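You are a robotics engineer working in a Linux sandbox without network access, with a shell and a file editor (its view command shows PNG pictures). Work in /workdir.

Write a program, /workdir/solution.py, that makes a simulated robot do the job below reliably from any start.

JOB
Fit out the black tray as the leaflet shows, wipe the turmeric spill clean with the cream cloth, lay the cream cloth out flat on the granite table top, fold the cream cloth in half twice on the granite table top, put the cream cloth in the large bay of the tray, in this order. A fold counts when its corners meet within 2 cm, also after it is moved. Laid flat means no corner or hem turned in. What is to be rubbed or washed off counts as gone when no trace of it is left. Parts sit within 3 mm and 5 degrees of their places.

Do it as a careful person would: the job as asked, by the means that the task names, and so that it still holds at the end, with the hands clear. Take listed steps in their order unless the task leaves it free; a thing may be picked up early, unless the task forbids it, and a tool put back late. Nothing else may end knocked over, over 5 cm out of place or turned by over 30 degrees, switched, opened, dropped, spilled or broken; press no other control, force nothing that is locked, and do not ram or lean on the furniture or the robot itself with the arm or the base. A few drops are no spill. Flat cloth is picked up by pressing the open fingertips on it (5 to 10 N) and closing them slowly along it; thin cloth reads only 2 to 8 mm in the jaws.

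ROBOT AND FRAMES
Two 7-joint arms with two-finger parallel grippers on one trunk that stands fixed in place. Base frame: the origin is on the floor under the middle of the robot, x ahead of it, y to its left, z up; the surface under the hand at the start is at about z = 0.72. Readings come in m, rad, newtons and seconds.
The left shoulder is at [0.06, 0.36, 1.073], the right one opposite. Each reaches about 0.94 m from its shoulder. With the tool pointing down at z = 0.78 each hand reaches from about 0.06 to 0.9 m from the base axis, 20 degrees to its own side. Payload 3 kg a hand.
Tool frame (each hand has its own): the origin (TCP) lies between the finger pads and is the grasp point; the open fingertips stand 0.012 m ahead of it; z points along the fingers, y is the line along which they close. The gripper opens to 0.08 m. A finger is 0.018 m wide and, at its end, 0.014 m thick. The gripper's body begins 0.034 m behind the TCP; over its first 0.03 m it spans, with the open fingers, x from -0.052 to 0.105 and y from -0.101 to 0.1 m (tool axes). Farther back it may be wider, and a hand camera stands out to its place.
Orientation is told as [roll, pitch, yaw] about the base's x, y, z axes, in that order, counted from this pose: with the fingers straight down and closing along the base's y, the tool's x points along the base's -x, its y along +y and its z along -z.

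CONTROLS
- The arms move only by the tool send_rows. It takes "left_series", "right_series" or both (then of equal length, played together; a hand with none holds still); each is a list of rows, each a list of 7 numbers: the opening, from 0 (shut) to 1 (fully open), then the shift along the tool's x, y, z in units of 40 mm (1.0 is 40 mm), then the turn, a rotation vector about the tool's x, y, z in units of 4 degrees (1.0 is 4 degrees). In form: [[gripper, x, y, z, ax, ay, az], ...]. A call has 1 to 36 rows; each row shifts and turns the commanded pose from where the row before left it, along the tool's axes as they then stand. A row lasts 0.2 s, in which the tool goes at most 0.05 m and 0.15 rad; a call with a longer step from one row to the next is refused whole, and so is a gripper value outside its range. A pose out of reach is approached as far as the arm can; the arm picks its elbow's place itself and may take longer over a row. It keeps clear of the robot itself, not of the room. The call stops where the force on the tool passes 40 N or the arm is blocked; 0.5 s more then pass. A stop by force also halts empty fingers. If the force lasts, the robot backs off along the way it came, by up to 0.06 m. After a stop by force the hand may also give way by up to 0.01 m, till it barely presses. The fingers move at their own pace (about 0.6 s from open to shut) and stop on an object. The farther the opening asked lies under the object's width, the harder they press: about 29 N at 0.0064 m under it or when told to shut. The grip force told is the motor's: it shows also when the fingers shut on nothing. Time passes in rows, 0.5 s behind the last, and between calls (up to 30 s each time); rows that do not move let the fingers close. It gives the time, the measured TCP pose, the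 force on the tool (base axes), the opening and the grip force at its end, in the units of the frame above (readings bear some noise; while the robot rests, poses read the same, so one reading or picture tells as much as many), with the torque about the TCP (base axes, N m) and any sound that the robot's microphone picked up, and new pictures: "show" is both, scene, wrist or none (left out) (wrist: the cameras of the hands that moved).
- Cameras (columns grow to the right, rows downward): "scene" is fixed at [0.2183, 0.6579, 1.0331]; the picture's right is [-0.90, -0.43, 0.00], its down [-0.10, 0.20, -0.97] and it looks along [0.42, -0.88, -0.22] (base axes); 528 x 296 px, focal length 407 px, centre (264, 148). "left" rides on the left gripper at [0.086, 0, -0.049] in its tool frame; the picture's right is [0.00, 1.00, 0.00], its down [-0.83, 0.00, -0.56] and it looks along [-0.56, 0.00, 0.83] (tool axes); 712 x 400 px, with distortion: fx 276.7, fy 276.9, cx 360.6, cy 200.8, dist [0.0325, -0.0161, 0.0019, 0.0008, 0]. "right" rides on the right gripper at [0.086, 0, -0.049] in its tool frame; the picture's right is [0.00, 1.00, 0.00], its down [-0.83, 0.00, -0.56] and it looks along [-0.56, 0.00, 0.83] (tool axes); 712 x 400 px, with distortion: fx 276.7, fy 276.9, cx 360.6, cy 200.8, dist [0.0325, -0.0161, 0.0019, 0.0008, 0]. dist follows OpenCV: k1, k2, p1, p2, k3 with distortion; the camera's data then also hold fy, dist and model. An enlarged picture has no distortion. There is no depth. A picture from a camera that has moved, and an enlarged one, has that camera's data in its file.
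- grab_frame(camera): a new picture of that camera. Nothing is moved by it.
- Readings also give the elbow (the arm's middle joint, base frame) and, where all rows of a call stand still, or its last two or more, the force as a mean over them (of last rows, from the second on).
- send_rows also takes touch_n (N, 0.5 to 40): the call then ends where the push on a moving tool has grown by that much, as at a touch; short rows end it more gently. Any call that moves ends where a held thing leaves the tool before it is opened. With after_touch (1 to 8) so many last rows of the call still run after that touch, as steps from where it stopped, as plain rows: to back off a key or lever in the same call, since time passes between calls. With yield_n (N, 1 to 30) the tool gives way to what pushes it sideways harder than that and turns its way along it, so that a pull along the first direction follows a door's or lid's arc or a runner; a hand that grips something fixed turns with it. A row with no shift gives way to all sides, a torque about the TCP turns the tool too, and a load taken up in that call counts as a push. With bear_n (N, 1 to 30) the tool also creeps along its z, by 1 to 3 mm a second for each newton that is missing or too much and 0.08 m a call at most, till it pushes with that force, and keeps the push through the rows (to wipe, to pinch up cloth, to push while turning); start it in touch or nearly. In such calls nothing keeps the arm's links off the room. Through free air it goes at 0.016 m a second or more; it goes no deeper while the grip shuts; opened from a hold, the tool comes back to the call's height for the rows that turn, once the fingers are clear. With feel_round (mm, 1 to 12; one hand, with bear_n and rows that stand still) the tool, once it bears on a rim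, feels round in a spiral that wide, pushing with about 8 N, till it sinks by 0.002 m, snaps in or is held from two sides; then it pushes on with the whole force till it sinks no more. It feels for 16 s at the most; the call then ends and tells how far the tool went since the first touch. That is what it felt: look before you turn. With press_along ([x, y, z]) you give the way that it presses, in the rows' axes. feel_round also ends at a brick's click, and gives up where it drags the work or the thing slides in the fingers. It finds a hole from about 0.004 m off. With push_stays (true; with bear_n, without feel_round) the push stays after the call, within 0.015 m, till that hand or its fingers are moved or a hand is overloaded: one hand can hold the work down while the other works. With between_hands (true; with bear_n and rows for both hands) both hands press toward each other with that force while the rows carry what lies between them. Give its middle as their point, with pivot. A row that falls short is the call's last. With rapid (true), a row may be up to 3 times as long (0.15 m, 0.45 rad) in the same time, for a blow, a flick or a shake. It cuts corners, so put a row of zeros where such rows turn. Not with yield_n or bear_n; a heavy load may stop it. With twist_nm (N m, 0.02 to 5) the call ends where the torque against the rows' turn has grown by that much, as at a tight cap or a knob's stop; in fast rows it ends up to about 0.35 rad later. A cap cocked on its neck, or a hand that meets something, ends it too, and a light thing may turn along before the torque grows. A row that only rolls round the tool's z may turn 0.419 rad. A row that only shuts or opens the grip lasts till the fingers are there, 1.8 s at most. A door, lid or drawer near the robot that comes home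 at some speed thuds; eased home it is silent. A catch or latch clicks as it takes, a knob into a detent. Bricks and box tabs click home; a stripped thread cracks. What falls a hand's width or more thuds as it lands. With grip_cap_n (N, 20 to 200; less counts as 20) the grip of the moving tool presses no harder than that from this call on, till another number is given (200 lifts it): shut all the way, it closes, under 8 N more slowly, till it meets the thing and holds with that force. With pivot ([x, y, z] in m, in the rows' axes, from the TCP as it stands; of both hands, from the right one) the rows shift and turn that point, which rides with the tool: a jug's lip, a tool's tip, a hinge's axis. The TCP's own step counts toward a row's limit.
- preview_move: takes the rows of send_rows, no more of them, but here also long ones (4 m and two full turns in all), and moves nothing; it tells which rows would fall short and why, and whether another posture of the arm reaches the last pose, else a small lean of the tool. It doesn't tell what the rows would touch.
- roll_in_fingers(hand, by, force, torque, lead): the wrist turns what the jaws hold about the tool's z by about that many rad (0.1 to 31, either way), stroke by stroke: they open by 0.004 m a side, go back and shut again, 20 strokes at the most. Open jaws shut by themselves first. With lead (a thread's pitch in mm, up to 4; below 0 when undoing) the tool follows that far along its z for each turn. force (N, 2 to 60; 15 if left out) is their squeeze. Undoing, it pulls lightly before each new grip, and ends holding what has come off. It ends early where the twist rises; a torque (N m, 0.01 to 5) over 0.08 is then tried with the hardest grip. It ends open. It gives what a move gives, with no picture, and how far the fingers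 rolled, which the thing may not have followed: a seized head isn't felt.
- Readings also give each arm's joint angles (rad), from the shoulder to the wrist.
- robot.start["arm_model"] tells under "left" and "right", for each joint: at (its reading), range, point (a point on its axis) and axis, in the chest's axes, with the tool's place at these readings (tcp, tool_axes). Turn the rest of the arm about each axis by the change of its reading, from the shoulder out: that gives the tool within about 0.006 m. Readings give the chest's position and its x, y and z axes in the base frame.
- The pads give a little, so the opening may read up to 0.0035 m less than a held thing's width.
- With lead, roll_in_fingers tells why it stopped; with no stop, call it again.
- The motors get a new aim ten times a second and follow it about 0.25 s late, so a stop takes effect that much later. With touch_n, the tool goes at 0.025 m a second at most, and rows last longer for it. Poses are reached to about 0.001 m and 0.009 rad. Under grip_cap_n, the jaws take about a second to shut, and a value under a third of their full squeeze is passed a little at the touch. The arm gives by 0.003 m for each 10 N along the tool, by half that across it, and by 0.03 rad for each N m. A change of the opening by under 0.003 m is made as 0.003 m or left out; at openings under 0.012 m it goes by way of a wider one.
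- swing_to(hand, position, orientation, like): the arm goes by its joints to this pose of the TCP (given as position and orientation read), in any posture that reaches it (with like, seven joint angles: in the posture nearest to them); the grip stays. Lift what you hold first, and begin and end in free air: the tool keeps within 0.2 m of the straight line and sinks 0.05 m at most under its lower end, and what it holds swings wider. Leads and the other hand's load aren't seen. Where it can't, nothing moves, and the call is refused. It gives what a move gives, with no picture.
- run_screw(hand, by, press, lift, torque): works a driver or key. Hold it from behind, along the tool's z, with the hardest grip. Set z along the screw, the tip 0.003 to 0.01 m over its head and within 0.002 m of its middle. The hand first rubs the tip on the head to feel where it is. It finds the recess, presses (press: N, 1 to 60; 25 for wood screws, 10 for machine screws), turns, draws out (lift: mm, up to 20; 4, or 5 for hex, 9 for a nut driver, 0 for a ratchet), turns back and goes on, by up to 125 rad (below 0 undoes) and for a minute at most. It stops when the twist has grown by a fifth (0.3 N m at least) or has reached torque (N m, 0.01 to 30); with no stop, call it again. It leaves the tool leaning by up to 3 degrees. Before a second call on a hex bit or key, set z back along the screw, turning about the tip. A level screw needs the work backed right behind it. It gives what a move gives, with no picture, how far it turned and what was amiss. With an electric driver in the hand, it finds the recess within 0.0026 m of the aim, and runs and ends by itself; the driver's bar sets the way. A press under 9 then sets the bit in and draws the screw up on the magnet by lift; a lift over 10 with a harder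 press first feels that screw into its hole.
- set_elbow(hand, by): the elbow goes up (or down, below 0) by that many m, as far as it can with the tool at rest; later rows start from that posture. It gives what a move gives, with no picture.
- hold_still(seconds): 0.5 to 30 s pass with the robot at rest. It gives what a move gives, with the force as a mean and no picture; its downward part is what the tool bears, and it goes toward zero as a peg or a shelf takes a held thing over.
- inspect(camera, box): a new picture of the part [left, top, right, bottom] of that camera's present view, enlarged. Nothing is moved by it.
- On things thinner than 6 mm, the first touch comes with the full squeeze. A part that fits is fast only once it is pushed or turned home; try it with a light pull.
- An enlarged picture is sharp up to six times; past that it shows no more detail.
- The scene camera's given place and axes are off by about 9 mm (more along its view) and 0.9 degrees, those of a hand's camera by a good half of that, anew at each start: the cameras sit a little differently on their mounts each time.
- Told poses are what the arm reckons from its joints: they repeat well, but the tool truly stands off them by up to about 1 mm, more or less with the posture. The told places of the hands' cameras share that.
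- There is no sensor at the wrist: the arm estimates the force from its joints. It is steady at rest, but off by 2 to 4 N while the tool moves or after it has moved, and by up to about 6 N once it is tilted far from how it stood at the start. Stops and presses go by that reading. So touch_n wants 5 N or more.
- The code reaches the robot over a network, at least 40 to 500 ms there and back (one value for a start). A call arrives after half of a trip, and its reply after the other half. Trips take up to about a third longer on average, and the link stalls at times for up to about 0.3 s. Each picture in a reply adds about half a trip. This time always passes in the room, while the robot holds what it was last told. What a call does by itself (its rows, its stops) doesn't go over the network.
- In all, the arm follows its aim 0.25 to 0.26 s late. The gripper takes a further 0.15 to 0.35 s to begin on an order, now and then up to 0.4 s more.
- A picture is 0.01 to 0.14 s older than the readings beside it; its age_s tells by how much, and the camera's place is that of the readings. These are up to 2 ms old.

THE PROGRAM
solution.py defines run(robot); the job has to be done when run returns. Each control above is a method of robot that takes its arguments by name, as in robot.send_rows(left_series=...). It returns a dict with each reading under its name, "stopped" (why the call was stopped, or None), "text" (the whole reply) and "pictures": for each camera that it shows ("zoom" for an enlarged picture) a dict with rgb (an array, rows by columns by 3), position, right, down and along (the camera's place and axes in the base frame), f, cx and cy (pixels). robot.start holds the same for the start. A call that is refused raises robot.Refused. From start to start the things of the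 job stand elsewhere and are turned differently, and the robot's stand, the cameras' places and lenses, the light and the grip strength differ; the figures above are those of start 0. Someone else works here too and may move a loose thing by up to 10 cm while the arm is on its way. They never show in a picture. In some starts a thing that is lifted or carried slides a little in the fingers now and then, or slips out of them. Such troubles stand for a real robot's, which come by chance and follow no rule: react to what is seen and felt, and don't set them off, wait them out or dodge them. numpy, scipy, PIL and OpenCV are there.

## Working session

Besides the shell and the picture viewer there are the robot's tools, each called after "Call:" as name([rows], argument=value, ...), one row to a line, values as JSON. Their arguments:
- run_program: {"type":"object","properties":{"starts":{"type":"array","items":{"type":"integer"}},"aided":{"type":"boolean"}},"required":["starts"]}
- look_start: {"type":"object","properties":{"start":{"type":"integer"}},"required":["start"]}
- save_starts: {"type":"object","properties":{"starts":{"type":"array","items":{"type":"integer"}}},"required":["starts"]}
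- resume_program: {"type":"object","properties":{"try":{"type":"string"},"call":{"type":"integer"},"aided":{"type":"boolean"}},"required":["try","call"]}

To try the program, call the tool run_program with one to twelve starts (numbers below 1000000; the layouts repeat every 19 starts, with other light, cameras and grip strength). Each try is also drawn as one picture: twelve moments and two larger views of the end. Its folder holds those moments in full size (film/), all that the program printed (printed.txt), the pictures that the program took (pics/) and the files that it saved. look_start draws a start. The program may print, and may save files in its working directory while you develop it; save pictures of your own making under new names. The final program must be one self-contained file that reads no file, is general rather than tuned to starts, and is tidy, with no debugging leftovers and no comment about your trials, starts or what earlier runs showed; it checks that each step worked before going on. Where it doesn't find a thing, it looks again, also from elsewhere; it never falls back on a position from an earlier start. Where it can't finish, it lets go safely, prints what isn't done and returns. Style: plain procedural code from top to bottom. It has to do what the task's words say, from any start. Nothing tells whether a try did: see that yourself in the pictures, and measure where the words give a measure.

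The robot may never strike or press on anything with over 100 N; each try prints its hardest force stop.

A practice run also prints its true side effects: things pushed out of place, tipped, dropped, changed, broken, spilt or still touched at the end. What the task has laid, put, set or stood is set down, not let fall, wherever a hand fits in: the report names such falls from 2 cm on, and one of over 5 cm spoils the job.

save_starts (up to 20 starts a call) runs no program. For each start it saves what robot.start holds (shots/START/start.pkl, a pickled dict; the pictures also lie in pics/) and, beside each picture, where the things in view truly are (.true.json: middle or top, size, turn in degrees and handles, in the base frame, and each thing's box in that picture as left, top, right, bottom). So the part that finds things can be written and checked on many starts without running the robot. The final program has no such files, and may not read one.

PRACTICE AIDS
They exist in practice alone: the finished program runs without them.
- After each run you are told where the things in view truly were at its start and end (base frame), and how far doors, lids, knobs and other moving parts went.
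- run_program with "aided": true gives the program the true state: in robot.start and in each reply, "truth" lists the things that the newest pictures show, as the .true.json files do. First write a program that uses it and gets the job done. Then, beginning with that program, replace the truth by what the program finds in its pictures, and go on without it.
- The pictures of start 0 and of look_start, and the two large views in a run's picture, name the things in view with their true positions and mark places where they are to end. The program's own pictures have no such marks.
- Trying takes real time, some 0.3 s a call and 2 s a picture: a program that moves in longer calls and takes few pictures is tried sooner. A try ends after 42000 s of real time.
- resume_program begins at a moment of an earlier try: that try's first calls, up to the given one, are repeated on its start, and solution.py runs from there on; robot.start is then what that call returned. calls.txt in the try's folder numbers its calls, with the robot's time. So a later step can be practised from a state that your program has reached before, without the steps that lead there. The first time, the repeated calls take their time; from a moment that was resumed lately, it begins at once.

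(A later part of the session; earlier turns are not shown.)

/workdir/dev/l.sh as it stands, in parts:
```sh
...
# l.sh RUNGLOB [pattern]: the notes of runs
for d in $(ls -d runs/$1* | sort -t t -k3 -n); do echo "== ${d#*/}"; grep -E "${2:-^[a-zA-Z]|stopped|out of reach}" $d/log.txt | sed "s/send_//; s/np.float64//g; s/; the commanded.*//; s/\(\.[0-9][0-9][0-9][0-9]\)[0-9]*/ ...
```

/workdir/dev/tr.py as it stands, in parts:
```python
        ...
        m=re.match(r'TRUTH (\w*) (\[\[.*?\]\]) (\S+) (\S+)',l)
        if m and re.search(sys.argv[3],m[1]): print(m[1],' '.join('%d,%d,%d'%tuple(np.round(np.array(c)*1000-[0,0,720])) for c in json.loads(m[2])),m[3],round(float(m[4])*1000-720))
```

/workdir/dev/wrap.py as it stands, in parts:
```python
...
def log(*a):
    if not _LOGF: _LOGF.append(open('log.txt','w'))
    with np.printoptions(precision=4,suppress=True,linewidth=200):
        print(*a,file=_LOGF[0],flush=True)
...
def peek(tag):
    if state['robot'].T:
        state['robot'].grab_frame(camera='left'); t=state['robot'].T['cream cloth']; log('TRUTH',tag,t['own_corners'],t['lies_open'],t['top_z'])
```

```bash
cd /workdir; for s in 8 10; do echo "=== $s"; grep -E "^(sheet|flat|STAGE|WIDTH|unmoved)|grab_frame" runs/068_start$s/log.txt | sed -n '/STAGE wiped/,$p' | sed "s/np.float64//g; s/\(\.[0-9][0-9][0-9]\)[0-9]*/\1/g; s/SPILL//; s/grab_frame//" | awk '/^  #/{last=$0; next} /^sheet/{print last} !/^unmoved/{print}' | cut -c1-190; done
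```

```text
=== 8
STAGE wiped 96 203.9
  #104  left ([[0.548, 0.295, 0.722], [0.444, 0.085, 0.724], [0.491, 0.239, 0.722], [0.708, 0.404, 0.721]], 0.58) 
sheet [0.561 0.239 ] 0.052 [(0.058), (0.071), (0.005), (0.168)] 0
  #111  left ([[0.348, 0.377, 0.721], [0.376, 0.112, 0.724], [0.432, 0.262, 0.722], [0.653, 0.422, 0.721]], 0.67) 
sheet [0.486 0.269] 0.104 [(0.037), (0.007), (0.01), (0.161)] 0
  #119  left ([[0.458, 0.176, 0.721], [0.457, -0.092, 0.724], [0.53, 0.051, 0.722], [0.761, 0.191, 0.721]], 0.68) 
sheet [0.584 0.053] 3.115 [(0.007), (0.16), (0.044), (0.011)] 0
WIDTH 0.002 0.002
WIDTH 0.002 0.002
  #131  left ([[0.666, 0.179, 0.726], [0.668, -0.098, 0.726], [0.382, -0.091, 0.721], [0.385, 0.185, 0.721]], 0.91) 
sheet [0.540 0.040] 0.0 [(0.025), (0.008), (0.013), (0.026)] 0
  #139  left ([[0.714, -0.021, 0.728], [0.435, -0.029, 0.726], [0.439, 0.256, 0.721], [0.717, 0.256, 0.721]], 0.91) 
sheet [0.572 0.101] 1.570 [(0.013), (0.028), (0.03), (0.009)] 0
flat [ -5. -34.   1. -41.] [2. 3. 1. 3.] [[0.715, 0.256], [0.441, 0.257], [0.439, -0.063], [0.719, -0.058]]
  #148  left ([[0.711, -0.03, 0.722], [0.432, -0.032, 0.728], [0.437, 0.25, 0.721], [0.716, 0.256, 0.721]], 0.91) 
sheet [0.572 0.100] 1.570 [(0.014), (0.025), (0.032), (0.007)] 1
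flat [ -4. -36.  -8. -39.] [2. 5. 4. 3.] [[0.715, 0.255], [0.439, 0.252], [0.436, -0.066], [0.706, -0.06]]
  #157  left ([[0.71, -0.033, 0.722], [0.431, -0.032, 0.725], [0.439, 0.25, 0.721], [0.717, 0.254, 0.721]], 0.91) 
sheet [0.573 0.099 ] 1.570 [(0.039), (0.001), (0.008), (0.036)] 2
flat [ -4. -36.  -9. -38.] [3. 5. 3. 2.] [[0.715, 0.253], [0.441, 0.252], [0.436, -0.066], [0.706, -0.063]]
  #166  left ([[0.709, -0.033, 0.723], [0.43, -0.036, 0.725], [0.439, 0.25, 0.721], [0.717, 0.253, 0.721]], 0.91) 
sheet [0.573 0.098] 1.544 [(0.015), (0.025), (0.032), (0.005)] 3
  #174  left ([[0.785, 0.116, 0.722], [0.619, -0.107, 0.726], [0.444, -0.053, 0.721], [0.52, 0.214, 0.721]], 0.74) 
sheet [0.611 0.050] 2.801 [(0.019), (0.113), (0.046), (0.003)] 3
WIDTH 0.002 0.002
WIDTH 0.002 0.002
  #186  left ([[0.383, 0.204, 0.721], [0.379, -0.07, 0.721], [0.664, -0.073, 0.723], [0.668, 0.201, 0.723]], 0.89) 
sheet [0.545 0.066] 3.115 [(0.002), (0.038), (0.038), (0.006)] 0
  #194  left ([[0.705, 0.267, 0.721], [0.43, 0.259, 0.721], [0.439, -0.023, 0.723], [0.714, -0.015, 0.723]], 0.9) 
sheet [0.573 0.102] 1.596 [(0.038), (0.007), (0.005), (0.037)] 0
flat [ -5. -41.  -6. -40.] [ 4.  3.  2. -1.] [[0.705, 0.265], [0.431, 0.257], [0.443, -0.055], [0.716, -0.049]]
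  #202  left ([[0.704, 0.266, 0.721], [0.429, 0.26, 0.721], [0.442, -0.023, 0.73], [0.713, -0.015, 0.723]], 0.9) 
sheet [0.571 0.101 ] 1.596 [(0.002), (0.038), (0.039), (0.006)] 0
flat [ -6. -37.  -5. -40.] [ 3.  3. -2.  2.] [[0.703, 0.265], [0.43, 0.258], [0.442, -0.058], [0.715, -0.049]]
  #210  left ([[0.703, 0.267, 0.721], [0.426, 0.253, 0.721], [0.445, -0.101, 0.724], [0.711, -0.09, 0.721]], 0.99) 
sheet [0.572 0.083] 1.596 [(0.003), (0.009), (0.009), (0.005)] 0
flat [ -5.  -3. -15.  -2.] [ 4.  4. -1.  3.] [[0.702, 0.265], [0.428, 0.253], [0.446, -0.097], [0.71, -0.087]]
  #218  left ([[0.703, 0.267, 0.721], [0.426, 0.253, 0.721], [0.44, -0.099, 0.723], [0.712, -0.09, 0.721]], 0.99) 
sheet [0.572 0.082] 1.596 [(0.002), (0.006), (0.009), (0.006)] 0
flat [ -6.  -3. -10.  -1.] [3. 3. 1. 4.] [[0.701, 0.265], [0.428, 0.253], [0.442, -0.098], [0.711, -0.088]]
  #226  left ([[0.702, 0.266, 0.721], [0.426, 0.253, 0.721], [0.44, -0.099, 0.723], [0.712, -0.09, 0.721]], 0.99) 
sheet [0.572 0.082 ] 1.596 [(0.002), (0.005), (0.01), (0.005)] 0
flat [-5. -3. -9. -3.] [2. 3. 0. 4.] [[0.702, 0.264], [0.428, 0.253], [0.441, -0.098], [0.711, -0.087]]
  #234  left ([[0.702, 0.266, 0.721], [0.426, 0.254, 0.721], [0.439, -0.1, 0.723], [0.712, -0.09, 0.721]], 1.0) 
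sheet [0.571 0.082] 1.596 [(0.002), (0.006), (0.01), (0.006)] 0
flat [-7. -3. -9. -4.] [3. 4. 3. 3.] [[0.701, 0.264], [0.429, 0.253], [0.442, -0.097], [0.712, -0.086]]
  #242  left ([[0.706, 0.266, 0.721], [0.43, 0.253, 0.721], [0.44, -0.097, 0.723], [0.712, -0.091, 0.721]], 0.99) 
sheet [0.574 0.082] 1.596 [(0.003), (0.005), (0.011), (0.006)] 0
flat [ -6.  -6. -10.  -2.] [4. 2. 1. 3.] [[0.704, 0.264], [0.432, 0.252], [0.442, -0.096], [0.711, -0.088]]
  #250  left ([[0.706, 0.266, 0.721], [0.43, 0.252, 0.721], [0.44, -0.097, 0.723], [0.712, -0.091, 0.721]], 0.98) 
sheet [0.574 0.081] 1.596 [(0.008), (0.007), (0.006), (0.002)] 0
flat [-6. -7. -8. -2.] [2. 2. 1. 4.] [[0.705, 0.263], [0.432, 0.251], [0.442, -0.096], [0.712, -0.088]]
  #258  left ([[0.704, 0.264, 0.721], [0.429, 0.255, 0.721], [0.44, -0.1, 0.723], [0.712, -0.091, 0.721]], 0.99) 
sheet [0.573  0.081] 1.596 [(0.002), (0.004), (0.008), (0.006)] 0
flat [ -5.  -2. -10.  -3.] [2. 2. 2. 4.] [[0.704, 0.262], [0.431, 0.254], [0.442, -0.098], [0.712, -0.089]]
  #266  left ([[0.704, 0.263, 0.721], [0.428, 0.255, 0.721], [0.439, -0.101, 0.723], [0.712, -0.091, 0.721]], 1.0) 
sheet [0.571 0.081] 1.596 [(0.002), (0.003), (0.01), (0.006)] 0
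flat [-6. -1. -8. -4.] [4. 2. 0. 3.] [[0.703, 0.262], [0.43, 0.254], [0.44, -0.099], [0.711, -0.088]]
  #274  left ([[0.704, 0.263, 0.721], [0.428, 0.255, 0.721], [0.439, -0.101, 0.723], [0.712, -0.091, 0.721]], 1.0) 
sheet [0.571 0.081 ] 1.596 [(0.002), (0.004), (0.01), (0.005)] 0
flat [-5. -1. -9. -4.] [3. 3. 2. 4.] [[0.704, 0.261], [0.43, 0.254], [0.441, -0.099], [0.711, -0.088]]
  #282  left ([[0.704, 0.263, 0.721], [0.428, 0.254, 0.721], [0.439, -0.101, 0.723], [0.712, -0.091, 0.721]], 1.0) 
sheet [0.572 0.081] 1.596 [(0.002), (0.003), (0.01), (0.006)] 0
flat [-6. -1. -8. -4.] [4. 2. 0. 4.] [[0.703, 0.262], [0.43, 0.253], [0.441, -0.1], [0.712, -0.088]]
  #290  left ([[0.703, 0.263, 0.721], [0.428, 0.255, 0.721], [0.439, -0.101, 0.723], [0.712, -0.091, 0.721]], 1.0) 
sheet [0.571 0.081] 1.596 [(0.001), (0.004), (0.009), (0.005)] 0
flat [-5. -1. -8. -5.] [2. 2. 2. 4.] [[0.703, 0.261], [0.429, 0.254], [0.44, -0.099], [0.711, -0.088]]
  #298  left ([[0.703, 0.263, 0.721], [0.428, 0.254, 0.721], [0.439, -0.101, 0.723], [0.712, -0.091, 0.721]], 1.0) 
sheet [0.571 0.080] 1.596 [(0.001), (0.004), (0.009), (0.006)] 0
flat [-5. -1. -8. -5.] [3. 3. 2. 4.] [[0.703, 0.261], [0.429, 0.254], [0.441, -0.1], [0.711, -0.088]]
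=== 10
STAGE wiped 103 215.9
  #111  left ([[0.602, 0.386, 0.722], [0.471, 0.192, 0.724], [0.536, 0.337, 0.722], [0.77, 0.478, 0.721]], 0.58) 
sheet [0.607 0.329] 3.063 [(0.005), (0.168), (0.059), (0.072)] 0
  #118  left ([[0.427, 0.485, 0.721], [0.418, 0.216, 0.724], [0.493, 0.356, 0.722], [0.731, 0.489, 0.721]], 0.67) 
sheet [0.548 0.356] 3.115 [(0.01), (0.16), (0.036), (0.005)] 0
  #126  left ([[0.472, 0.204, 0.721], [0.469, -0.067, 0.724], [0.54, 0.073, 0.722], [0.771, 0.217, 0.721]], 0.67) 
sheet [0.595 0.077] 3.115 [(0.005), (0.16), (0.042), (0.007)] 0
WIDTH 0.002 0.002
WIDTH 0.002 0.002
  #138  left ([[0.66, 0.204, 0.721], [0.666, -0.069, 0.729], [0.383, -0.061, 0.721], [0.393, 0.219, 0.721]], 0.91) 
sheet [0.543 0.069] 3.115 [(0.009), (0.027), (0.047), (0.007)] 0
  #146  left ([[0.727, 0.045, 0.735], [0.454, 0.024, 0.729], [0.449, 0.307, 0.721], [0.729, 0.309, 0.721]], 0.89) 
sheet [0.587 0.153] 1.623 [(0.038), (0.002), (0.009), (0.047)] 0
flat [ -2. -35.  -2. -56.] [ 0.  2.  2. -2.] [[0.729, 0.308], [0.451, 0.306], [0.458, -0.013], [0.734, 0.01]]
  #154  left ([[0.726, 0.044, 0.735], [0.452, 0.019, 0.727], [0.45, 0.308, 0.721], [0.729, 0.31, 0.721]], 0.89) 
sheet [0.586 0.152] 1.596 [(0.009), (0.03), (0.044), (0.009)] 0
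flat [ -3. -34.  -4. -54.] [-0.  2.  1. -1.] [[0.727, 0.308], [0.451, 0.306], [0.457, -0.013], [0.731, 0.009]]
  #162  left ([[0.719, 0.043, 0.723], [0.445, 0.012, 0.722], [0.445, 0.304, 0.721], [0.726, 0.309, 0.721]], 0.9) 
sheet [0.584  0.151] 1.596 [(0.008), (0.028), (0.044), (0.007)] 0
flat [ -2. -34.  -2. -52.] [ 0.  2.  3. -3.] [[0.724, 0.308], [0.447, 0.303], [0.452, -0.016], [0.729, 0.006]]
  #170  left ([[0.719, 0.042, 0.723], [0.444, 0.012, 0.723], [0.444, 0.303, 0.721], [0.725, 0.308, 0.721]], 0.9) 
sheet [0.583 0.150] 1.596 [(0.008), (0.028), (0.044), (0.008)] 0
flat [ -1. -35.  -1. -53.] [-2.  1.  2. -3.] [[0.724, 0.307], [0.446, 0.302], [0.452, -0.017], [0.729, 0.006]]
  #178  left ([[0.718, 0.041, 0.723], [0.443, 0.011, 0.723], [0.444, 0.302, 0.721], [0.725, 0.308, 0.721]], 0.9) 
sheet [0.583 0.150] 1.570 [(0.009), (0.026), (0.046), (0.005)] 0
flat [ -1. -34.  -1. -52.] [-1.  0.  2. -3.] [[0.724, 0.307], [0.446, 0.302], [0.451, -0.018], [0.727, 0.005]]
  #186  left ([[0.718, 0.041, 0.723], [0.443, 0.011, 0.724], [0.445, 0.302, 0.721], [0.725, 0.308, 0.721]], 0.9) 
sheet [0.583 0.150] 1.596 [(0.009), (0.028), (0.043), (0.007)] 0
flat [ -2. -35.  -2. -51.] [-1.  1.  1. -3.] [[0.724, 0.307], [0.447, 0.301], [0.452, -0.017], [0.727, 0.005]]
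  #194  left ([[0.718, 0.041, 0.723], [0.444, 0.011, 0.724], [0.445, 0.302, 0.721], [0.725, 0.308, 0.721]], 0.9) 
sheet [0.584 0.149] 1.596 [(0.009), (0.028), (0.044), (0.007)] 0
flat [ -2. -37.  -1. -52.] [ 1.  2.  1. -3.] [[0.724, 0.307], [0.447, 0.3], [0.452, -0.017], [0.729, 0.005]]
  #202  left ([[0.718, 0.039, 0.723], [0.443, 0.011, 0.724], [0.443, 0.302, 0.721], [0.723, 0.307, 0.721]], 0.9) 
sheet [0.582 0.149] 1.596 [(0.008), (0.029), (0.043), (0.007)] 0
flat [ -2. -35.   0. -52.] [-1.  2.  3. -2.] [[0.722, 0.306], [0.445, 0.301], [0.451, -0.018], [0.729, 0.004]]
  #210  left ([[0.718, 0.039, 0.723], [0.443, 0.011, 0.724], [0.443, 0.301, 0.721], [0.723, 0.307, 0.721]], 0.89) 
sheet [0.582 0.149] 1.623 [(0.039), (-0.001), (0.008), (0.045)] 0
flat [ -2. -35.   0. -53.] [-1.  1.  2. -3.] [[0.722, 0.306], [0.445, 0.301], [0.451, -0.018], [0.729, 0.005]]
  #218  left ([[0.719, 0.036, 0.723], [0.443, 0.011, 0.724], [0.442, 0.301, 0.721], [0.723, 0.307, 0.721]], 0.9) 
sheet [0.582 0.148] 1.623 [(0.038), (-0.001), (0.008), (0.043)] 0
flat [ -2. -36.  -1. -49.] [ 0.  2.  2. -1.] [[0.722, 0.306], [0.445, 0.299], [0.45, -0.019], [0.727, 0.002]]
  #226  left ([[0.718, 0.037, 0.723], [0.443, 0.01, 0.724], [0.442, 0.301, 0.721], [0.723, 0.307, 0.721]], 0.9) 
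sheet [0.582 0.148] 1.596 [(0.008), (0.028), (0.042), (0.007)] 0
flat [ -1. -35.  -0. -51.] [-1.  2.  3. -2.] [[0.723, 0.305], [0.445, 0.299], [0.45, -0.02], [0.728, 0.003]]
  #234  left ([[0.716, 0.039, 0.723], [0.441, 0.008, 0.724], [0.44, 0.3, 0.721], [0.721, 0.306, 0.721]], 0.9) 
sheet [0.580 0.147] 1.596 [(0.007), (0.027), (0.044), (0.007)] 0
flat [ -1. -34.  -1. -52.] [ 1.  1.  2. -2.] [[0.72, 0.305], [0.442, 0.299], [0.449, -0.021], [0.726, 0.003]]
  #242  left ([[0.716, 0.039, 0.723], [0.441, 0.008, 0.724], [0.439, 0.3, 0.721], [0.719, 0.307, 0.721]], 0.9) 
sheet [0.579 0.147] 1.596 [(0.008), (0.027), (0.044), (0.007)] 0
flat [ -1. -34.  -0. -53.] [ 1.  1.  2. -1.] [[0.719, 0.305], [0.441, 0.299], [0.449, -0.022], [0.726, 0.004]]
  #250  left ([[0.716, 0.037, 0.723], [0.441, 0.008, 0.724], [0.439, 0.299, 0.721], [0.719, 0.307, 0.721]], 0.9) 
sheet [0.579 0.147] 1.596 [(0.008), (0.028), (0.043), (0.007)] 0
flat [ -1. -36.   0. -51.] [-1.  1.  1. -2.] [[0.718, 0.305], [0.44, 0.298], [0.449, -0.02], [0.727, 0.002]]
  #258  left ([[0.716, 0.037, 0.723], [0.441, 0.008, 0.724], [0.439, 0.298, 0.721], [0.719, 0.307, 0.721]], 0.9) 
sheet [0.579 0.147] 1.596 [(0.008), (0.027), (0.043), (0.007)] 0
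flat [ -1. -34.  -0. -50.] [-1.  2.  3. -2.] [[0.718, 0.305], [0.44, 0.298], [0.448, -0.022], [0.726, 0.002]]
  #266  left ([[0.717, 0.037, 0.723], [0.441, 0.008, 0.724], [0.439, 0.298, 0.721], [0.719, 0.306, 0.721]], 0.91) 
sheet [0.580 0.146] 1.596 [(0.008), (0.027), (0.044), (0.006)] 0
flat [ -1. -35.   0. -50.] [ 1.  0.  2. -1.] [[0.718, 0.305], [0.441, 0.297], [0.449, -0.022], [0.727, 0.002]]
  #274  left ([[0.717, 0.037, 0.723], [0.441, 0.008, 0.724], [0.439, 0.298, 0.721], [0.719, 0.306, 0.721]], 0.91) 
sheet [0.579 0.146] 1.596 [(0.009), (0.028), (0.044), (0.006)] 0
flat [ -1. -35.  -0. -50.] [ 1.  1.  1. -1.] [[0.718, 0.305], [0.441, 0.297], [0.448, -0.022], [0.726, 0.002]]
  #282  left ([[0.717, 0.036, 0.723], [0.441, 0.008, 0.724], [0.44, 0.298, 0.721], [0.719, 0.306, 0.721]], 0.91) 
sheet [0.579 0.146] 1.623 [(0.039), (-0.001), (0.009), (0.043)] 0
flat [ -2. -36.  -0. -50.] [-2.  2. -1. -0.] [[0.718, 0.305], [0.442, 0.296], [0.448, -0.022], [0.726, 0.002]]
  #290  left ([[0.719, 0.036, 0.723], [0.442, 0.009, 0.724], [0.44, 0.297, 0.721], [0.72, 0.307, 0.721]], 0.9) 
sheet [0.581 0.147 ] 1.623 [(0.04), (-0.001), (0.007), (0.042)] 0
flat [ -1. -38.   1. -49.] [-0.  1.  2. -2.] [[0.719, 0.306], [0.442, 0.296], [0.449, -0.019], [0.728, 0.001]]
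  #298  left ([[0.717, 0.038, 0.723], [0.441, 0.007, 0.724], [0.437, 0.297, 0.721], [0.717, 0.307, 0.721]], 0.91) 
sheet [0.579 0.146] 1.596 [(0.008), (0.028), (0.045), (0.006)] 0
flat [ -1. -35.   0. -52.] [ 2.  2.  3. -1.] [[0.716, 0.305], [0.439, 0.296], [0.449, -0.022], [0.727, 0.003]]
```

```bash
cd /workdir; sed -n '/^  #146 /,/^  #156 /p' runs/068_start10/log.txt | grep -v "^sheet\|^flat" | cut -c1-330; echo; sed -n '/^  #139 /,/^  #148 /p' runs/068_start8/log.txt | grep -v "^sheet\|^flat" | cut -c1-250; tail -32 runs/068_start10/log.txt | grep -E "^(sheet|flat)" | cut -c1-120
```

```text
  #146 grab_frame left ([[0.727, 0.045, 0.735], [0.454, 0.024, 0.729], [0.449, 0.307, 0.721], [0.729, 0.309, 0.721]], 0.89) SPILL
  #147 301.2 send_  L [0.5877, 0.1684, 0.7943] [-0.002, 0.002, -1.594] F[2.2, -0.6, 1.5] w0.0695 R [0.5161, 0.0523, 0.7963] [-0.002, 0.002, 1.55] F[1.4, 1.8, 1.3] w0.003 
  #148 grab_frame right ([[0.727, 0.045, 0.735], [0.454, 0.024, 0.729], [0.449, 0.307, 0.721], [0.729, 0.309, 0.721]], 0.89) SPILL
unmoved [0, 0]
  #149 303.1 send_  L [0.5878, 0.1671, 0.7384] [-0.002, 0.003, -1.594] F[1.8, 0.1, 1.1] w0.0695 R [0.5147, 0.0516, 0.7383] [0.002, -0.005, 1.548] F[1.0, 0.8, -0.1] w0.003 
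  #150 304.7 send_ {'bear_n': 12, 'push_stays': True} L [0.588, 0.1663, 0.7337] [0.0, 0.002, -1.594] F[-0.2, 1.3, 12.0] w0.0697 
  #151 312.5 send_  R [0.6434, 0.0292, 0.7684] [0.001, 0.002, 1.551] F[0.7, 1.8, 0.0] w0.003  right hand out of reach, approached as far as the arm can: row 34 (row 34: the arm would meet the other arm; short by 0.023 m and 0.0 rad)
  #152 313.8 send_  L [0.589, 0.1658, 0.7337] [0.0, -0.002, -1.594] F[2.1, 0.2, 11.2] w0.0787 R [0.6427, 0.0292, 0.7773] [0.0, 0.0, 1.551] F[-0.1, 1.9, 0.4] w0.003  left hand out of reach, approached as far as the arm can: row 1 (row 1: the arm would meet the other arm; short by 0.02 m and 0.0 rad)
  #153 317.4 send_  L [0.5904, 0.1512, 1.0351] [0.004, 0.297, 0.007] F[-0.5, 0.0, 0.0] w0.0796 R [0.3801, -0.4399, 0.9901] [0.002, 0.0, -0.002] F[-0.2, 0.6, 1.0] w0.003 
  #154 grab_frame left ([[0.726, 0.044, 0.735], [0.452, 0.019, 0.727], [0.45, 0.308, 0.721], [0.729, 0.31, 0.721]], 0.89) SPILL
  #155 321.8 send_  L [0.5873, 0.168, 0.7944] [-0.004, -0.004, -1.588] F[1.5, -1.4, -0.5] w0.0697 R [0.5146, 0.0511, 0.7934] [0.002, 0.009, 1.557] F[0.1, 1.1, 0.6] w0.003 
  #156 grab_frame right ([[0.726, 0.044, 0.735], [0.452, 0.019, 0.727], [0.45, 0.308, 0.721], [0.729, 0.31, 0.721]], 0.89) SPILL

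  #139 grab_frame left ([[0.714, -0.021, 0.728], [0.435, -0.029, 0.726], [0.439, 0.256, 0.721], [0.717, 0.256, 0.721]], 0.91) SPILL
  #140 299.5 send_  L [0.5738, 0.1173, 0.7946] [0.003, -0.005, -1.607] F[0.8, 2.4, -0.9] w0.0696 R [0.4998, 0.0024, 0.7953] [0.002, 0.0, 1.534] F[0.7, -0.2, 1.6] w0.003 
  #141 grab_frame right ([[0.714, -0.021, 0.728], [0.435, -0.029, 0.726], [0.439, 0.256, 0.721], [0.717, 0.256, 0.721]], 0.91) SPILL
unmoved [0, 0]
  #142 301.9 send_  L [0.5729, 0.1159, 0.7383] [0.0, 0.002, -1.606] F[1.1, 2.5, 1.1] w0.0696 R [0.4997, 0.0016, 0.7386] [0.0, 0.0, 1.532] F[-0.3, -0.5, -2.2] w0.003 
  #143 303.6 send_ {'bear_n': 12, 'push_stays': True} L [0.5743, 0.1154, 0.734] [0.002, 0.002, -1.608] F[-2.1, 3.6, 13.1] w0.0696 
  #144 311.6 send_  R [0.639, -0.0031, 0.7362] [-0.002, -0.002, 1.534] F[1.4, 0.9, -0.9] w0.003 
  #145 314.1 send_  R [0.7039, -0.123, 0.7771] [-0.003, -0.002, 1.534] F[2.3, 0.5, -2.5] w0.003 
  #146 315.4 send_  L [0.5726, 0.1159, 0.7904] [0.002, 0.002, -1.608] F[0.0, 2.2, -1.0] w0.0795 R [0.7045, -0.1231, 0.7949] [-0.003, -0.002, 1.532] F[2.5, 2.5, -2.1] w0.003 
  #147 319.1 send_  L [0.5768, 0.0991, 1.0398] [-0.002, 0.302, 0.0] F[0.0, 1.6, 0.0] w0.0795 R [0.3813, -0.4404, 0.9912] [-0.003, 0.002, 0.0] F[1.8, 0.6, -0.3] w0.003 
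  #148 grab_frame left ([[0.711, -0.03, 0.722], [0.432, -0.032, 0.728], [0.437, 0.25, 0.721], [0.716, 0.256, 0.721]], 0.91) SPILL
flat [ -1. -38.   1. -49.] [-0.  1.  2. -2.] [[0.719, 0.306], [0.442, 0.296], [0.449, -0.019], [0.728, 0.001]]
sheet [0.5792 0.1466] 1.5969762655748114 [np.float64(0.008), np.float64(0.028), np.float64(0.045), np.float64(0.006)] 0
flat [ -1. -35.   0. -52.] [ 2.  2.  3. -1.] [[0.716, 0.305], [0.439, 0.296], [0.449, -0.022], [0.727, 0.003]]
```

```bash
cd /workdir; cat > dev/f.py <<'E'
# f.py RUN : compact history of the flattening
import sys,re,glob
for run in sys.argv[1:]:
  for d in sorted(glob.glob('runs/'+run)):
    print('==',d); last=''; on=False; prev=None
    L=open(d+'/log.txt').read().split('\n')
    on=not any(l.startswith('STAGE wiped') for l in L); t=''
    for l in L:
        l=l.replace('np.float64','')
        if l.startswith('STAGE'): on=True if 'wiped' in l else on; print(l) if on else 0; continue
        if not on: continue
        m=re.match(r'  #(\d+) (\d+\.\d+)',l)
        if m:
            t=m[2]
            if 'out of reach' in l or 'stopped' in l or 'row ' in l: print('   !',m[1],re.sub(r'.* w[\d.]+ ','',l)[:110])
        m=re.match(r'  #(\d+) grab_frame \w+ \((\[\[.*\]\]), ([\d.]+)\)',l)
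        if m: last='#%s t%s '%(m[1],t.split('.')[0])+' '.join('%d,%d,%d'%(1000*a,1000*b,1000*c-720+.5) for a,b,c in eval(m[2]))+' '+m[3]
        if l.startswith('sheet'): print(last,'|',' '.join('%d'%(1000*float(x)) for x in re.findall(r'\((-?[\d.]+)\)',l)),'n',l.split()[-1])
        elif l.startswith('flat'): print('      ',re.sub(r'\s+',' ',l.split('[[')[0].replace('.','')))
        elif l.startswith('WIDTH'):
            if prev!='W': print('      ',l)
        elif re.match(r'[a-zA-Z]',l) and not l.startswith(('unmoved','Trace','edge','TRUTH')): print('      ',re.sub(r'(\.\d{3})\d+',r'\1',l)[:130])
        elif l.startswith('TRUTH'): print('      ',l.split('[[')[0],' '.join('%d,%d,%d'%(1000*a,1000*b,1000*c-720+.5) for a,b,c in eval(l[l.index('[['):l.index(']]')+2])))
        if re.match(r'[a-zA-Z]',l): prev=l[0]
E
python3 dev/f.py 068_start14 068_start6 | cut -c1-150 | head -120
```

```text
== runs/068_start14
STAGE wiped 107 250.4
       TRUTH wiped  511,322,2 700,188,4 559,259,2 414,486,1
#115 t262 511,322,2 700,188,4 559,259,2 414,486,1 0.57 | 54 80 3 164 n 0
#122 t279 392,128,1 659,118,4 520,194,2 388,432,1 0.66 | 39 7 11 162 n 0
#130 t294 444,198,1 452,-71,4 518,74,2 744,221,1 0.67 | 40 6 7 160 n 0
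       WIDTH 0.0045 0.0036
#142 t330 640,206,24 662,-60,7 377,-63,1 414,183,1 0.89 | 44 26 10 30 n 0
#150 t348 692,53,24 428,26,7 428,309,1 681,281,1 0.87 | 41 6 6 50 n 0
       flat [-11 -36 -7 -68] [19 -1 -1 -3] 
#159 t372 695,-50,6 470,53,2 427,307,1 682,280,1 0.95 | 8 57 -1 17 n 1
       flat [ -6 -59 -10 -16] [19 1 1 -2] 
#161 t374 695,-50,6 470,53,2 427,307,1 682,280,1 0.95 | 9 57 -2 18 n 4
#171 t396 821,75,3 588,-5,2 425,-19,1 525,241,1 0.74 | 21 135 37 6 n 4
#179 t411 792,161,3 599,7,2 443,-52,1 475,220,1 0.71 | 20 142 34 12 n 4
       WIDTH 0.0024 0.0024
#191 t444 374,225,1 379,-51,1 651,-55,18 662,220,1 0.87 | 48 12 3 29 n 0
#199 t463 691,321,1 414,301,1 426,32,10 704,37,2 0.87 | 49 14 1 36 n 0
       flat [ -3 -57 -10 -37] [2 0 5 7] 
   ! 204  right hand out of reach, approached as far as the arm can: row 34 (row 34: the arm would meet the other arm; 
   ! 205  left hand out of reach, approached as far as the arm can: row 1 (row 1: the arm would meet the other arm; sho
#207 t485 694,317,1 416,301,1 417,5,17 687,32,2 0.88 | 40 0 11 30 n 0
       flat [ -3 -38 -8 -34] [ 3 2 -3 -4] 
   ! 212  right hand out of reach, approached as far as the arm can: row 34 (row 34: the arm would meet the other arm; 
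   ! 213  left hand out of reach, approached as far as the arm can: row 1 (row 1: the arm would meet the other arm; sho
#215 t507 691,316,1 415,299,1 429,-52,1 624,53,2 0.94 | 5 5 68 1 n 0
       flat [ -4 -6 -17 -63] [ 3 2 7 -2] 
   ! 220  right hand out of reach, approached as far as the arm can: row 34 (row 34: the arm would meet the other arm; 
   ! 221  left hand out of reach, approached as far as the arm can: row 1 (row 1: the arm would meet the other arm; sho
#223 t529 692,317,1 415,299,1 428,-51,1 625,53,2 0.94 | 6 5 68 0 n 0
       flat [ -3 -7 -16 -63] [ 2 2 5 -2] 
   ! 228  right hand out of reach, approached as far as the arm can: row 34 (row 34: the arm would meet the other arm; 
   ! 229  left hand out of reach, approached as far as the arm can: row 1 (row 1: the arm would meet the other arm; sho
#231 t552 692,317,1 416,298,1 428,-51,1 625,53,2 0.94 | 7 6 68 0 n 0
       flat [ -5 -7 -15 -63] [ 3 2 5 -2] 
   ! 236  right hand out of reach, approached as far as the arm can: row 34 (row 34: the arm would meet the other arm; 
   ! 237  left hand out of reach, approached as far as the arm can: row 1 (row 1: the arm would meet the other arm; sho
#239 t574 691,317,1 416,299,1 428,-51,1 625,53,2 0.95 | 6 6 67 0 n 0
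       flat [ -4 -7 -13 -64] [ 3 1 5 -3] 
   ! 244  right hand out of reach, approached as far as the arm can: row 34 (row 34: the arm would meet the other arm; 
   ! 245  left hand out of reach, approached as far as the arm can: row 1 (row 1: the arm would meet the other arm; sho
#247 t596 690,316,1 416,299,1 427,-51,1 625,53,2 0.94 | 6 6 67 0 n 0
       flat [ -6 -7 -14 -63] [ 2 2 4 -2] 
   ! 252  right hand out of reach, approached as far as the arm can: row 34 (row 34: the arm would meet the other arm; 
   ! 253  left hand out of reach, approached as far as the arm can: row 1 (row 1: the arm would meet the other arm; sho
#255 t618 688,315,1 415,299,1 426,-51,1 625,53,2 0.92 | 6 6 67 1 n 0
       flat [ -6 -7 -15 -63] [ 3 1 6 -2] 
   ! 260  right hand out of reach, approached as far as the arm can: row 34 (row 34: the arm would meet the other arm; 
   ! 261  left hand out of reach, approached as far as the arm can: row 1 (row 1: the arm would meet the other arm; sho
#263 t640 689,316,1 415,298,1 426,-50,1 625,53,2 0.93 | 6 6 66 0 n 0
       flat [ -5 -8 -12 -63] [ 2 -1 6 -2] 
   ! 268  right hand out of reach, approached as far as the arm can: row 34 (row 34: the arm would meet the other arm; 
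   ! 269  left hand out of reach, approached as far as the arm can: row 1 (row 1: the arm would meet the other arm; sho
#271 t662 689,316,1 415,297,1 426,-50,1 625,53,2 0.94 | 7 6 67 0 n 0
       flat [ -6 -9 -15 -63] [ 2 1 5 -2] 
   ! 276  right hand out of reach, approached as far as the arm can: row 34 (row 34: the arm would meet the other arm; 
   ! 277  left hand out of reach, approached as far as the arm can: row 1 (row 1: the arm would meet the other arm; sho
#279 t685 689,315,1 415,298,1 425,-50,1 625,53,2 0.93 | 6 7 67 1 n 0
       flat [ -6 -8 -11 -65] [ 2 0 6 -2] 
   ! 284  right hand out of reach, approached as far as the arm can: row 34 (row 34: the arm would meet the other arm; 
   ! 285  left hand out of reach, approached as far as the arm can: row 1 (row 1: the arm would meet the other arm; sho
#287 t708 689,316,1 415,298,1 425,-50,1 625,53,2 0.93 | 7 6 67 0 n 0
       flat [ -5 -8 -12 -63] [ 1 1 4 -2] 
   ! 292  right hand out of reach, approached as far as the arm can: row 34 (row 34: the arm would meet the other arm; 
       SystemError: time cap
       wall 4013.261
== runs/068_start6
STAGE wiped 108 241.8
       TRUTH wiped  619,242,2 478,55,4 554,196,2 801,311,1
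#116 t254 619,242,2 478,55,4 554,196,2 801,311,1 0.57 | 7 167 59 69 n 0
#123 t267 438,363,1 418,95,4 499,233,2 747,347,1 0.67 | 11 162 37 4 n 0
#131 t282 470,182,1 470,-86,4 541,55,2 773,196,1 0.67 | 6 159 43 10 n 0
       WIDTH 0.0026 0.0051
#143 t318 668,186,2 665,-92,6 382,-84,1 386,192,1 0.92 | 25 9 13 26 n 0
#151 t337 734,-20,2 454,-26,6 452,255,1 730,258,1 0.9 | 39 4 3 42 n 0
       flat [ -4 -38 -4 -45] [1 3 3 2] 
#160 t362 728,-27,2 448,-32,6 452,255,1 730,258,1 0.92 | 36 4 7 34 n 1
       flat [ -5 -34 -7 -39] [2 3 2 1] 
#169 t389 730,-29,3 449,-29,6 453,254,1 730,258,1 0.93 | 35 2 6 38 n 2
       flat [ -5 -34 -6 -37] [0 4 3 2] 
#178 t415 731,-29,3 450,-29,6 453,254,1 730,258,1 0.92 | 36 1 6 38 n 3
#186 t433 520,-109,2 497,171,6 779,186,1 799,-90,1 0.9 | 40 3 4 41 n 3
       WIDTH 0.0055 0.0108
#198 t469 710,-101,1 700,149,3 376,126,1 433,-140,2 0.82 | 5 21 70 25 n 0
#206 t487 575,-100,1 771,89,2 485,287,1 412,135,2 0.72 | 93 11 4 53 n 0
#214 t505 425,-37,1 703,-49,3 648,298,1 484,253,2 0.74 | 81 8 2 55 n 0
       flat [-104 -59 -3 -13] [ 7 1 12 2] 
#218 t514 425,-37,1 703,-49,3 648,298,1 484,253,2 0.74 | 81 7 1 55 n 0
       flat [-103 -60 -2 -11] [ 6 1 11 3] 
#222 t523 425,-37,1 703,-49,3 648,298,1 484,253,2 0.74 | 81 7 2 55 n 0
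       flat [-103 -59 -3 -12] [ 7 1 11 3] 
#226 t532 425,-37,1 703,-49,3 648,298,1 484,253,2 0.74 | 82 7 1 56 n 0
       flat [-104 -60 -2 -12] [ 6 2 12 3] 
   ! 231  right hand out of reach, approached as far as the arm can: row 34 (row 34: joint 1, 2 at its end (1 is at the
#234 t554 425,-37,1 704,-52,3 652,295,1 485,254,2 0.76 | 79 7 0 57 n 0
       flat [-105 -58 -1 -11] [ 6 1 12 3] 
#238 t563 425,-37,1 704,-52,3 652,295,1 485,254,2 0.76 | 79 7 1 57 n 0
       flat [-105 -59 -2 -10] [ 6 2 10 3] 
#242 t572 425,-37,1 704,-52,3 652,295,1 485,254,2 0.76 | 79 7 1 57 n 0
       flat [-105 -59 -2 -11] [ 6 1 12 2] 
#246 t581 425,-37,1 704,-52,3 652,295,1 485,254,2 0.76 | 79 7 1 57 n 0
       flat [-105 -58 -3 -11] [ 6 1 12 4] 
#250 t590 425,-37,1 704,-52,3 652,295,1 485,254,2 0.76 | 79 7 1 57 n 0
       flat [-105 -59 -1 -11] [ 5 2 12 2] 
#254 t599 425,-37,1 704,-52,3 652,295,1 485,254,2 0.76 | 79 7 1 57 n 0
       flat [-105 -58 -2 -10] [ 5 2 12 3] 
   ! 259  right hand out of reach, approached as far as the arm can: row 34 (row 34: joint 1, 2 at its end (1 is at the
#262 t621 425,-37,1 704,-53,3 654,294,1 485,254,2 0.76 | 76 4 2 61 n 0
       flat [-102 -59 -1 -12] [ 6 1 10 4] 
#266 t630 425,-37,1 704,-53,3 654,294,1 485,254,2 0.76 | 79 7 2 57 n 0
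       flat [-103 -59 -2 -12] [ 5 1 10 4] 
   ! 271  right hand out of reach, approached as far as the arm can: row 34 (row 34: joint 1, 2 at its end (1 is at the
#274 t652 425,-37,1 704,-54,2 659,294,1 485,253,2 0.77 | 76 4 2 58 n 0
       flat [-98 -60 -1 -12] [ 8 2 10 4] 
       RuntimeError: the cloth would not lie flat
       wall 3371.775
```

```bash
cd /workdir; python3 dev/f.py 068_start5 068_start13 068_start15 068_start1 | grep -v "^   !" | cut -c1-130 | head -130; ls -t dev | head -50 | tr '\n' ' '
```

```text
== runs/068_start5
STAGE wiped 102 229.5
       TRUTH wiped  556,285,2 422,90,4 490,235,2 729,369,1
#110 t239 556,285,2 422,90,4 490,235,2 729,369,1 0.57 | 6 170 62 69 n 0
#117 t255 385,384,1 365,118,4 445,256,2 692,375,1 0.67 | 9 159 38 9 n 0
#125 t269 472,175,1 469,-92,4 541,49,2 772,191,1 0.68 | 6 159 44 11 n 0
       WIDTH 0.0062 0.0027
#137 t303 674,180,2 663,-98,6 379,-92,1 390,188,1 0.91 | 8 25 29 8 n 0
#145 t321 731,-24,2 451,-27,7 446,255,1 727,256,1 0.9 | 36 4 3 40 n 0
       flat [ -1 -36 -3 -43] [2 1 3 2] 
#154 t344 731,-25,2 451,-31,8 447,255,1 727,257,1 0.91 | 36 5 4 38 n 1
       flat [ -0 -35 -7 -41] [ 2 -0 -1 4] 
#163 t367 732,-27,2 452,-31,8 448,255,1 728,257,1 0.91 | 35 4 3 37 n 2
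       flat [ -0 -35 -5 -38] [-1 1 -2 3] 
#172 t390 734,-30,2 453,-30,8 449,254,1 729,257,1 0.91 | 35 3 3 38 n 3
#180 t407 516,-112,2 493,167,7 778,189,1 794,-90,1 0.92 | 39 6 2 42 n 3
       WIDTH 0.0038 0.0027
#194 t445 720,-109,1 696,169,1 339,131,1 378,-148,1 1.0 | 6 5 8 3 n 0
#202 t463 446,-86,3 725,-77,1 717,277,1 437,267,1 1.0 | 5 -3 6 6 n 0
       flat [ 0 -2 -4 -2] [-0 -1 1 4] 
#211 t487 445,-87,2 725,-79,1 717,278,1 438,266,1 1.0 | 3 -2 8 5 n 1
       flat [-1 -1 -3 -1] [-1 -1 2 4] 
STAGE flat 211 487.5
       TRUTH flat  445,-87,2 725,-79,1 717,278,1 438,266,1
       WIDTH 0.0041 0.0027
       near [0.456 0.269] [ 0.461 -0.085]
       TRUTH rel1  459,-88,1 472,-84,20 462,268,16 456,267,1
STAGE fold1 225 518.8
       TRUTH fold1  461,-89,1 468,-84,15 445,263,11 444,262,1
       size [ 3. -1.  2. 12.]
       strip [ 0.004 -0.387] -0.045 0.352
       strip [ 0.003 -0.003] -0.002 0.352
       WIDTH 0.0032
       size [10.  3.  2. 14.]
STAGE fold2 245 557.4
       TRUTH fold2  461,296,1 464,300,3 459,301,3 458,305,5
       rim [ 0.646 -0.383  0.72  ] -2.17 [69. 79.] 196
       tray [[ 0.646 -0.383]
       stack [-0.027 -0.180] -0.731
       stack [-0.001  0.001] -0.010
       WIDTH 0.0054
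       bay [-0.085 -0.108  -0.004 ] [ 0.087  0.089 -0.004 ]
       size [ 6.  2. 15. 10.]
       RESULT stow False
STAGE stowed 275 624.2
       TRUTH stowed  673,-297,5 663,-296,7 657,-295,8 661,-298,9
       wall 3650.917
== runs/068_start13
STAGE wiped 103 227.7
       TRUTH wiped  616,345,2 479,154,4 549,298,2 791,427,1
#111 t238 616,345,2 479,154,4 549,298,2 791,427,1 0.57 | 3 165 52 77 n 0
#118 t249 427,460,1 417,192,4 494,333,2 737,458,1 0.68 | 11 162 34 5 n 0
#126 t264 476,185,1 472,-83,4 546,59,2 778,198,1 0.68 | 6 160 42 9 n 0
       WIDTH 0.0029 0.0029
#138 t306 747,158,12 672,-84,6 387,-70,1 407,207,1 0.91 | 9 29 13 4 n 0
#146 t324 709,-83,9 459,-28,6 446,254,1 726,261,1 0.9 | 9 31 16 6 n 0
       flat [ -1 -35 -24 -11] [-2 -1 1 0] 
#155 t348 738,-90,4 465,-104,7 447,254,1 726,261,1 1.0 | 8 5 1 4 n 1
       flat [-4 4 -5 -4] [-1 1 -2 4] 
STAGE flat 155 348.6
       TRUTH flat  738,-90,4 465,-104,7 447,254,1 726,261,1
       WIDTH 0.0024 0.0025
       near [0.464 0.252] [ 0.485 -0.098]
       TRUTH rel1  473,-98,16 482,-104,1 463,255,1 477,255,20
STAGE fold1 169 387.6
       TRUTH fold1  451,-91,14 461,-98,1 465,256,1 470,255,14
       size [-0. -0.  4. 17.]
       strip [ 0.003 -0.443] 0.051 0.353
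       strip [ 0.000 -0.002] 0.001 0.353
       WIDTH 0.0029
       size [12.  6.  3. 18.]
STAGE fold2 189 428.2
       TRUTH fold2  447,345,1 459,345,1 445,348,4 446,344,2
       rim [ 0.694 -0.337  0.72  ] -0.34 [75. 70.] 195
       stack [-0.033 -0.187] -0.763
       stack [0.000 0.001] -0.022
       WIDTH 0.0045
       bay [-0.078 -0.110 -0.004 ] [ 0.087  0.079  -0.004 ]
       size [ 5.  7.  4. 11.]
       RESULT stow False
STAGE stowed 219 494.3
       TRUTH stowed  712,-253,7 711,-262,5 718,-259,9 715,-257,8
       wall 3058.510
== runs/068_start15
STAGE wiped 120 259.9
       TRUTH wiped  555,284,2 435,83,4 494,232,2 723,382,1
#128 t270 555,284,2 435,83,4 494,232,2 723,382,1 0.58 | 5 169 57 72 n 0
#135 t287 409,357,1 427,85,4 488,234,2 717,384,1 0.67 | 36 4 8 158 n 0
#143 t302 469,179,1 471,-92,4 541,51,2 771,196,1 0.68 | 41 7 6 159 n 0
       WIDTH 0.0026 0.0026
#155 t333 660,191,14 671,-82,8 388,-87,1 394,193,1 0.89 | 41 9 9 31 n 0
#163 t352 734,-16,22 457,-29,8 449,254,1 729,253,1 0.89 | 39 7 -2 48 n 0
       flat [ -1 -37 1 -51] [ 1 2 3 -5] 
#172 t377 721,-97,12 454,-108,1 447,246,1 728,253,1 0.97 | 11 7 1 4 n 1
       flat [ 1 -3 -9 -2] [ 2 3 4 -0] 
STAGE flat 172 377.1
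       TRUTH flat  721,-97,12 454,-108,1 447,246,1 728,253,1
       WIDTH 0.0026 0.0026
       near [0.470 0.254] [ 0.465 -0.101]
       TRUTH rel1  463,-96,7 463,-102,1 469,255,1 479,254,14
STAGE fold1 188 411.3
       TRUTH fold1  442,-93,7 443,-97,1 470,256,1 474,256,12
       size [ 2. -0. -0.  8.]
       strip [-0.013 -0.393] 0.079 0.353
       strip [ 0.000 -0.000] 0.010 0.353
       WIDTH 0.0029
       size [ 7.  2.  3. 13.]
STAGE fold2 208 453.4
       TRUTH fold2  457,298,2 459,295,1 458,305,10 460,299,4
       rim [ 0.645 -0.384  0.72  ] -0.19 [ 14. 103.] 135
       stack [-0.031 -0.182] -0.764
       stack [0.001 0.000] 0.003
       WIDTH 0.0075
       bay [-0.070 -0.101 -0.004 ] [ 0.087   0.086 -0.004 ]
       size [ 3.  7.  6. 11.]
       RESULT stow True
STAGE stowed 238 528.0
       TRUTH stowed  674,-296,5 674,-303,5 674,-303,15 671,-299,7
       wall 2927.890
== runs/068_start1
STAGE wiped 94 192.8
       TRUTH wiped  551,224,2 430,21,4 489,170,2 719,319,1
#102 t202 551,224,2 430,21,4 489,170,2 719,319,1 0.57 | 5 169 59 72 n 0
#109 t217 369,311,1 377,42,4 444,188,2 678,330,1 0.66 | 36 5 11 161 n 0
#117 t233 462,182,1 460,-86,4 533,55,2 763,197,1 0.67 | 41 7 8 161 n 0
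       WIDTH 0.0029 0.0027
#129 t263 667,201,22 671,-72,8 388,-79,1 393,203,1 0.9 | 1 44 37 6 n 0
#137 t282 724,-22,28 448,-24,8 443,256,1 724,251,1 0.89 | 41 9 -1 48 n 0
       flat [ -2 -39 2 -52] [ 1 -1 3 -3] 
#146 t306 714,-104,6 462,-107,1 441,251,1 723,250,1 0.99 | 6 22 3 3 n 1
f.py undef.py wrap.py l.sh resume.py sub.py h.py xl2.py y19.py y18.py y17.py y16.py y15.py y14.py t.sh y13.py y12.py tail.py s.sh v11.sh y11.py y10.py y9.py y8.py y7.py y6.py y5.py y4.py y3.py r.sh y2.py v.sh all.py y1.py tr.py some.py x12.py x11.py gaps.py x10.py x9.py xl.py x8.py x7.py x6.py g.sh x5.py last.py x4.py exp.py 
```

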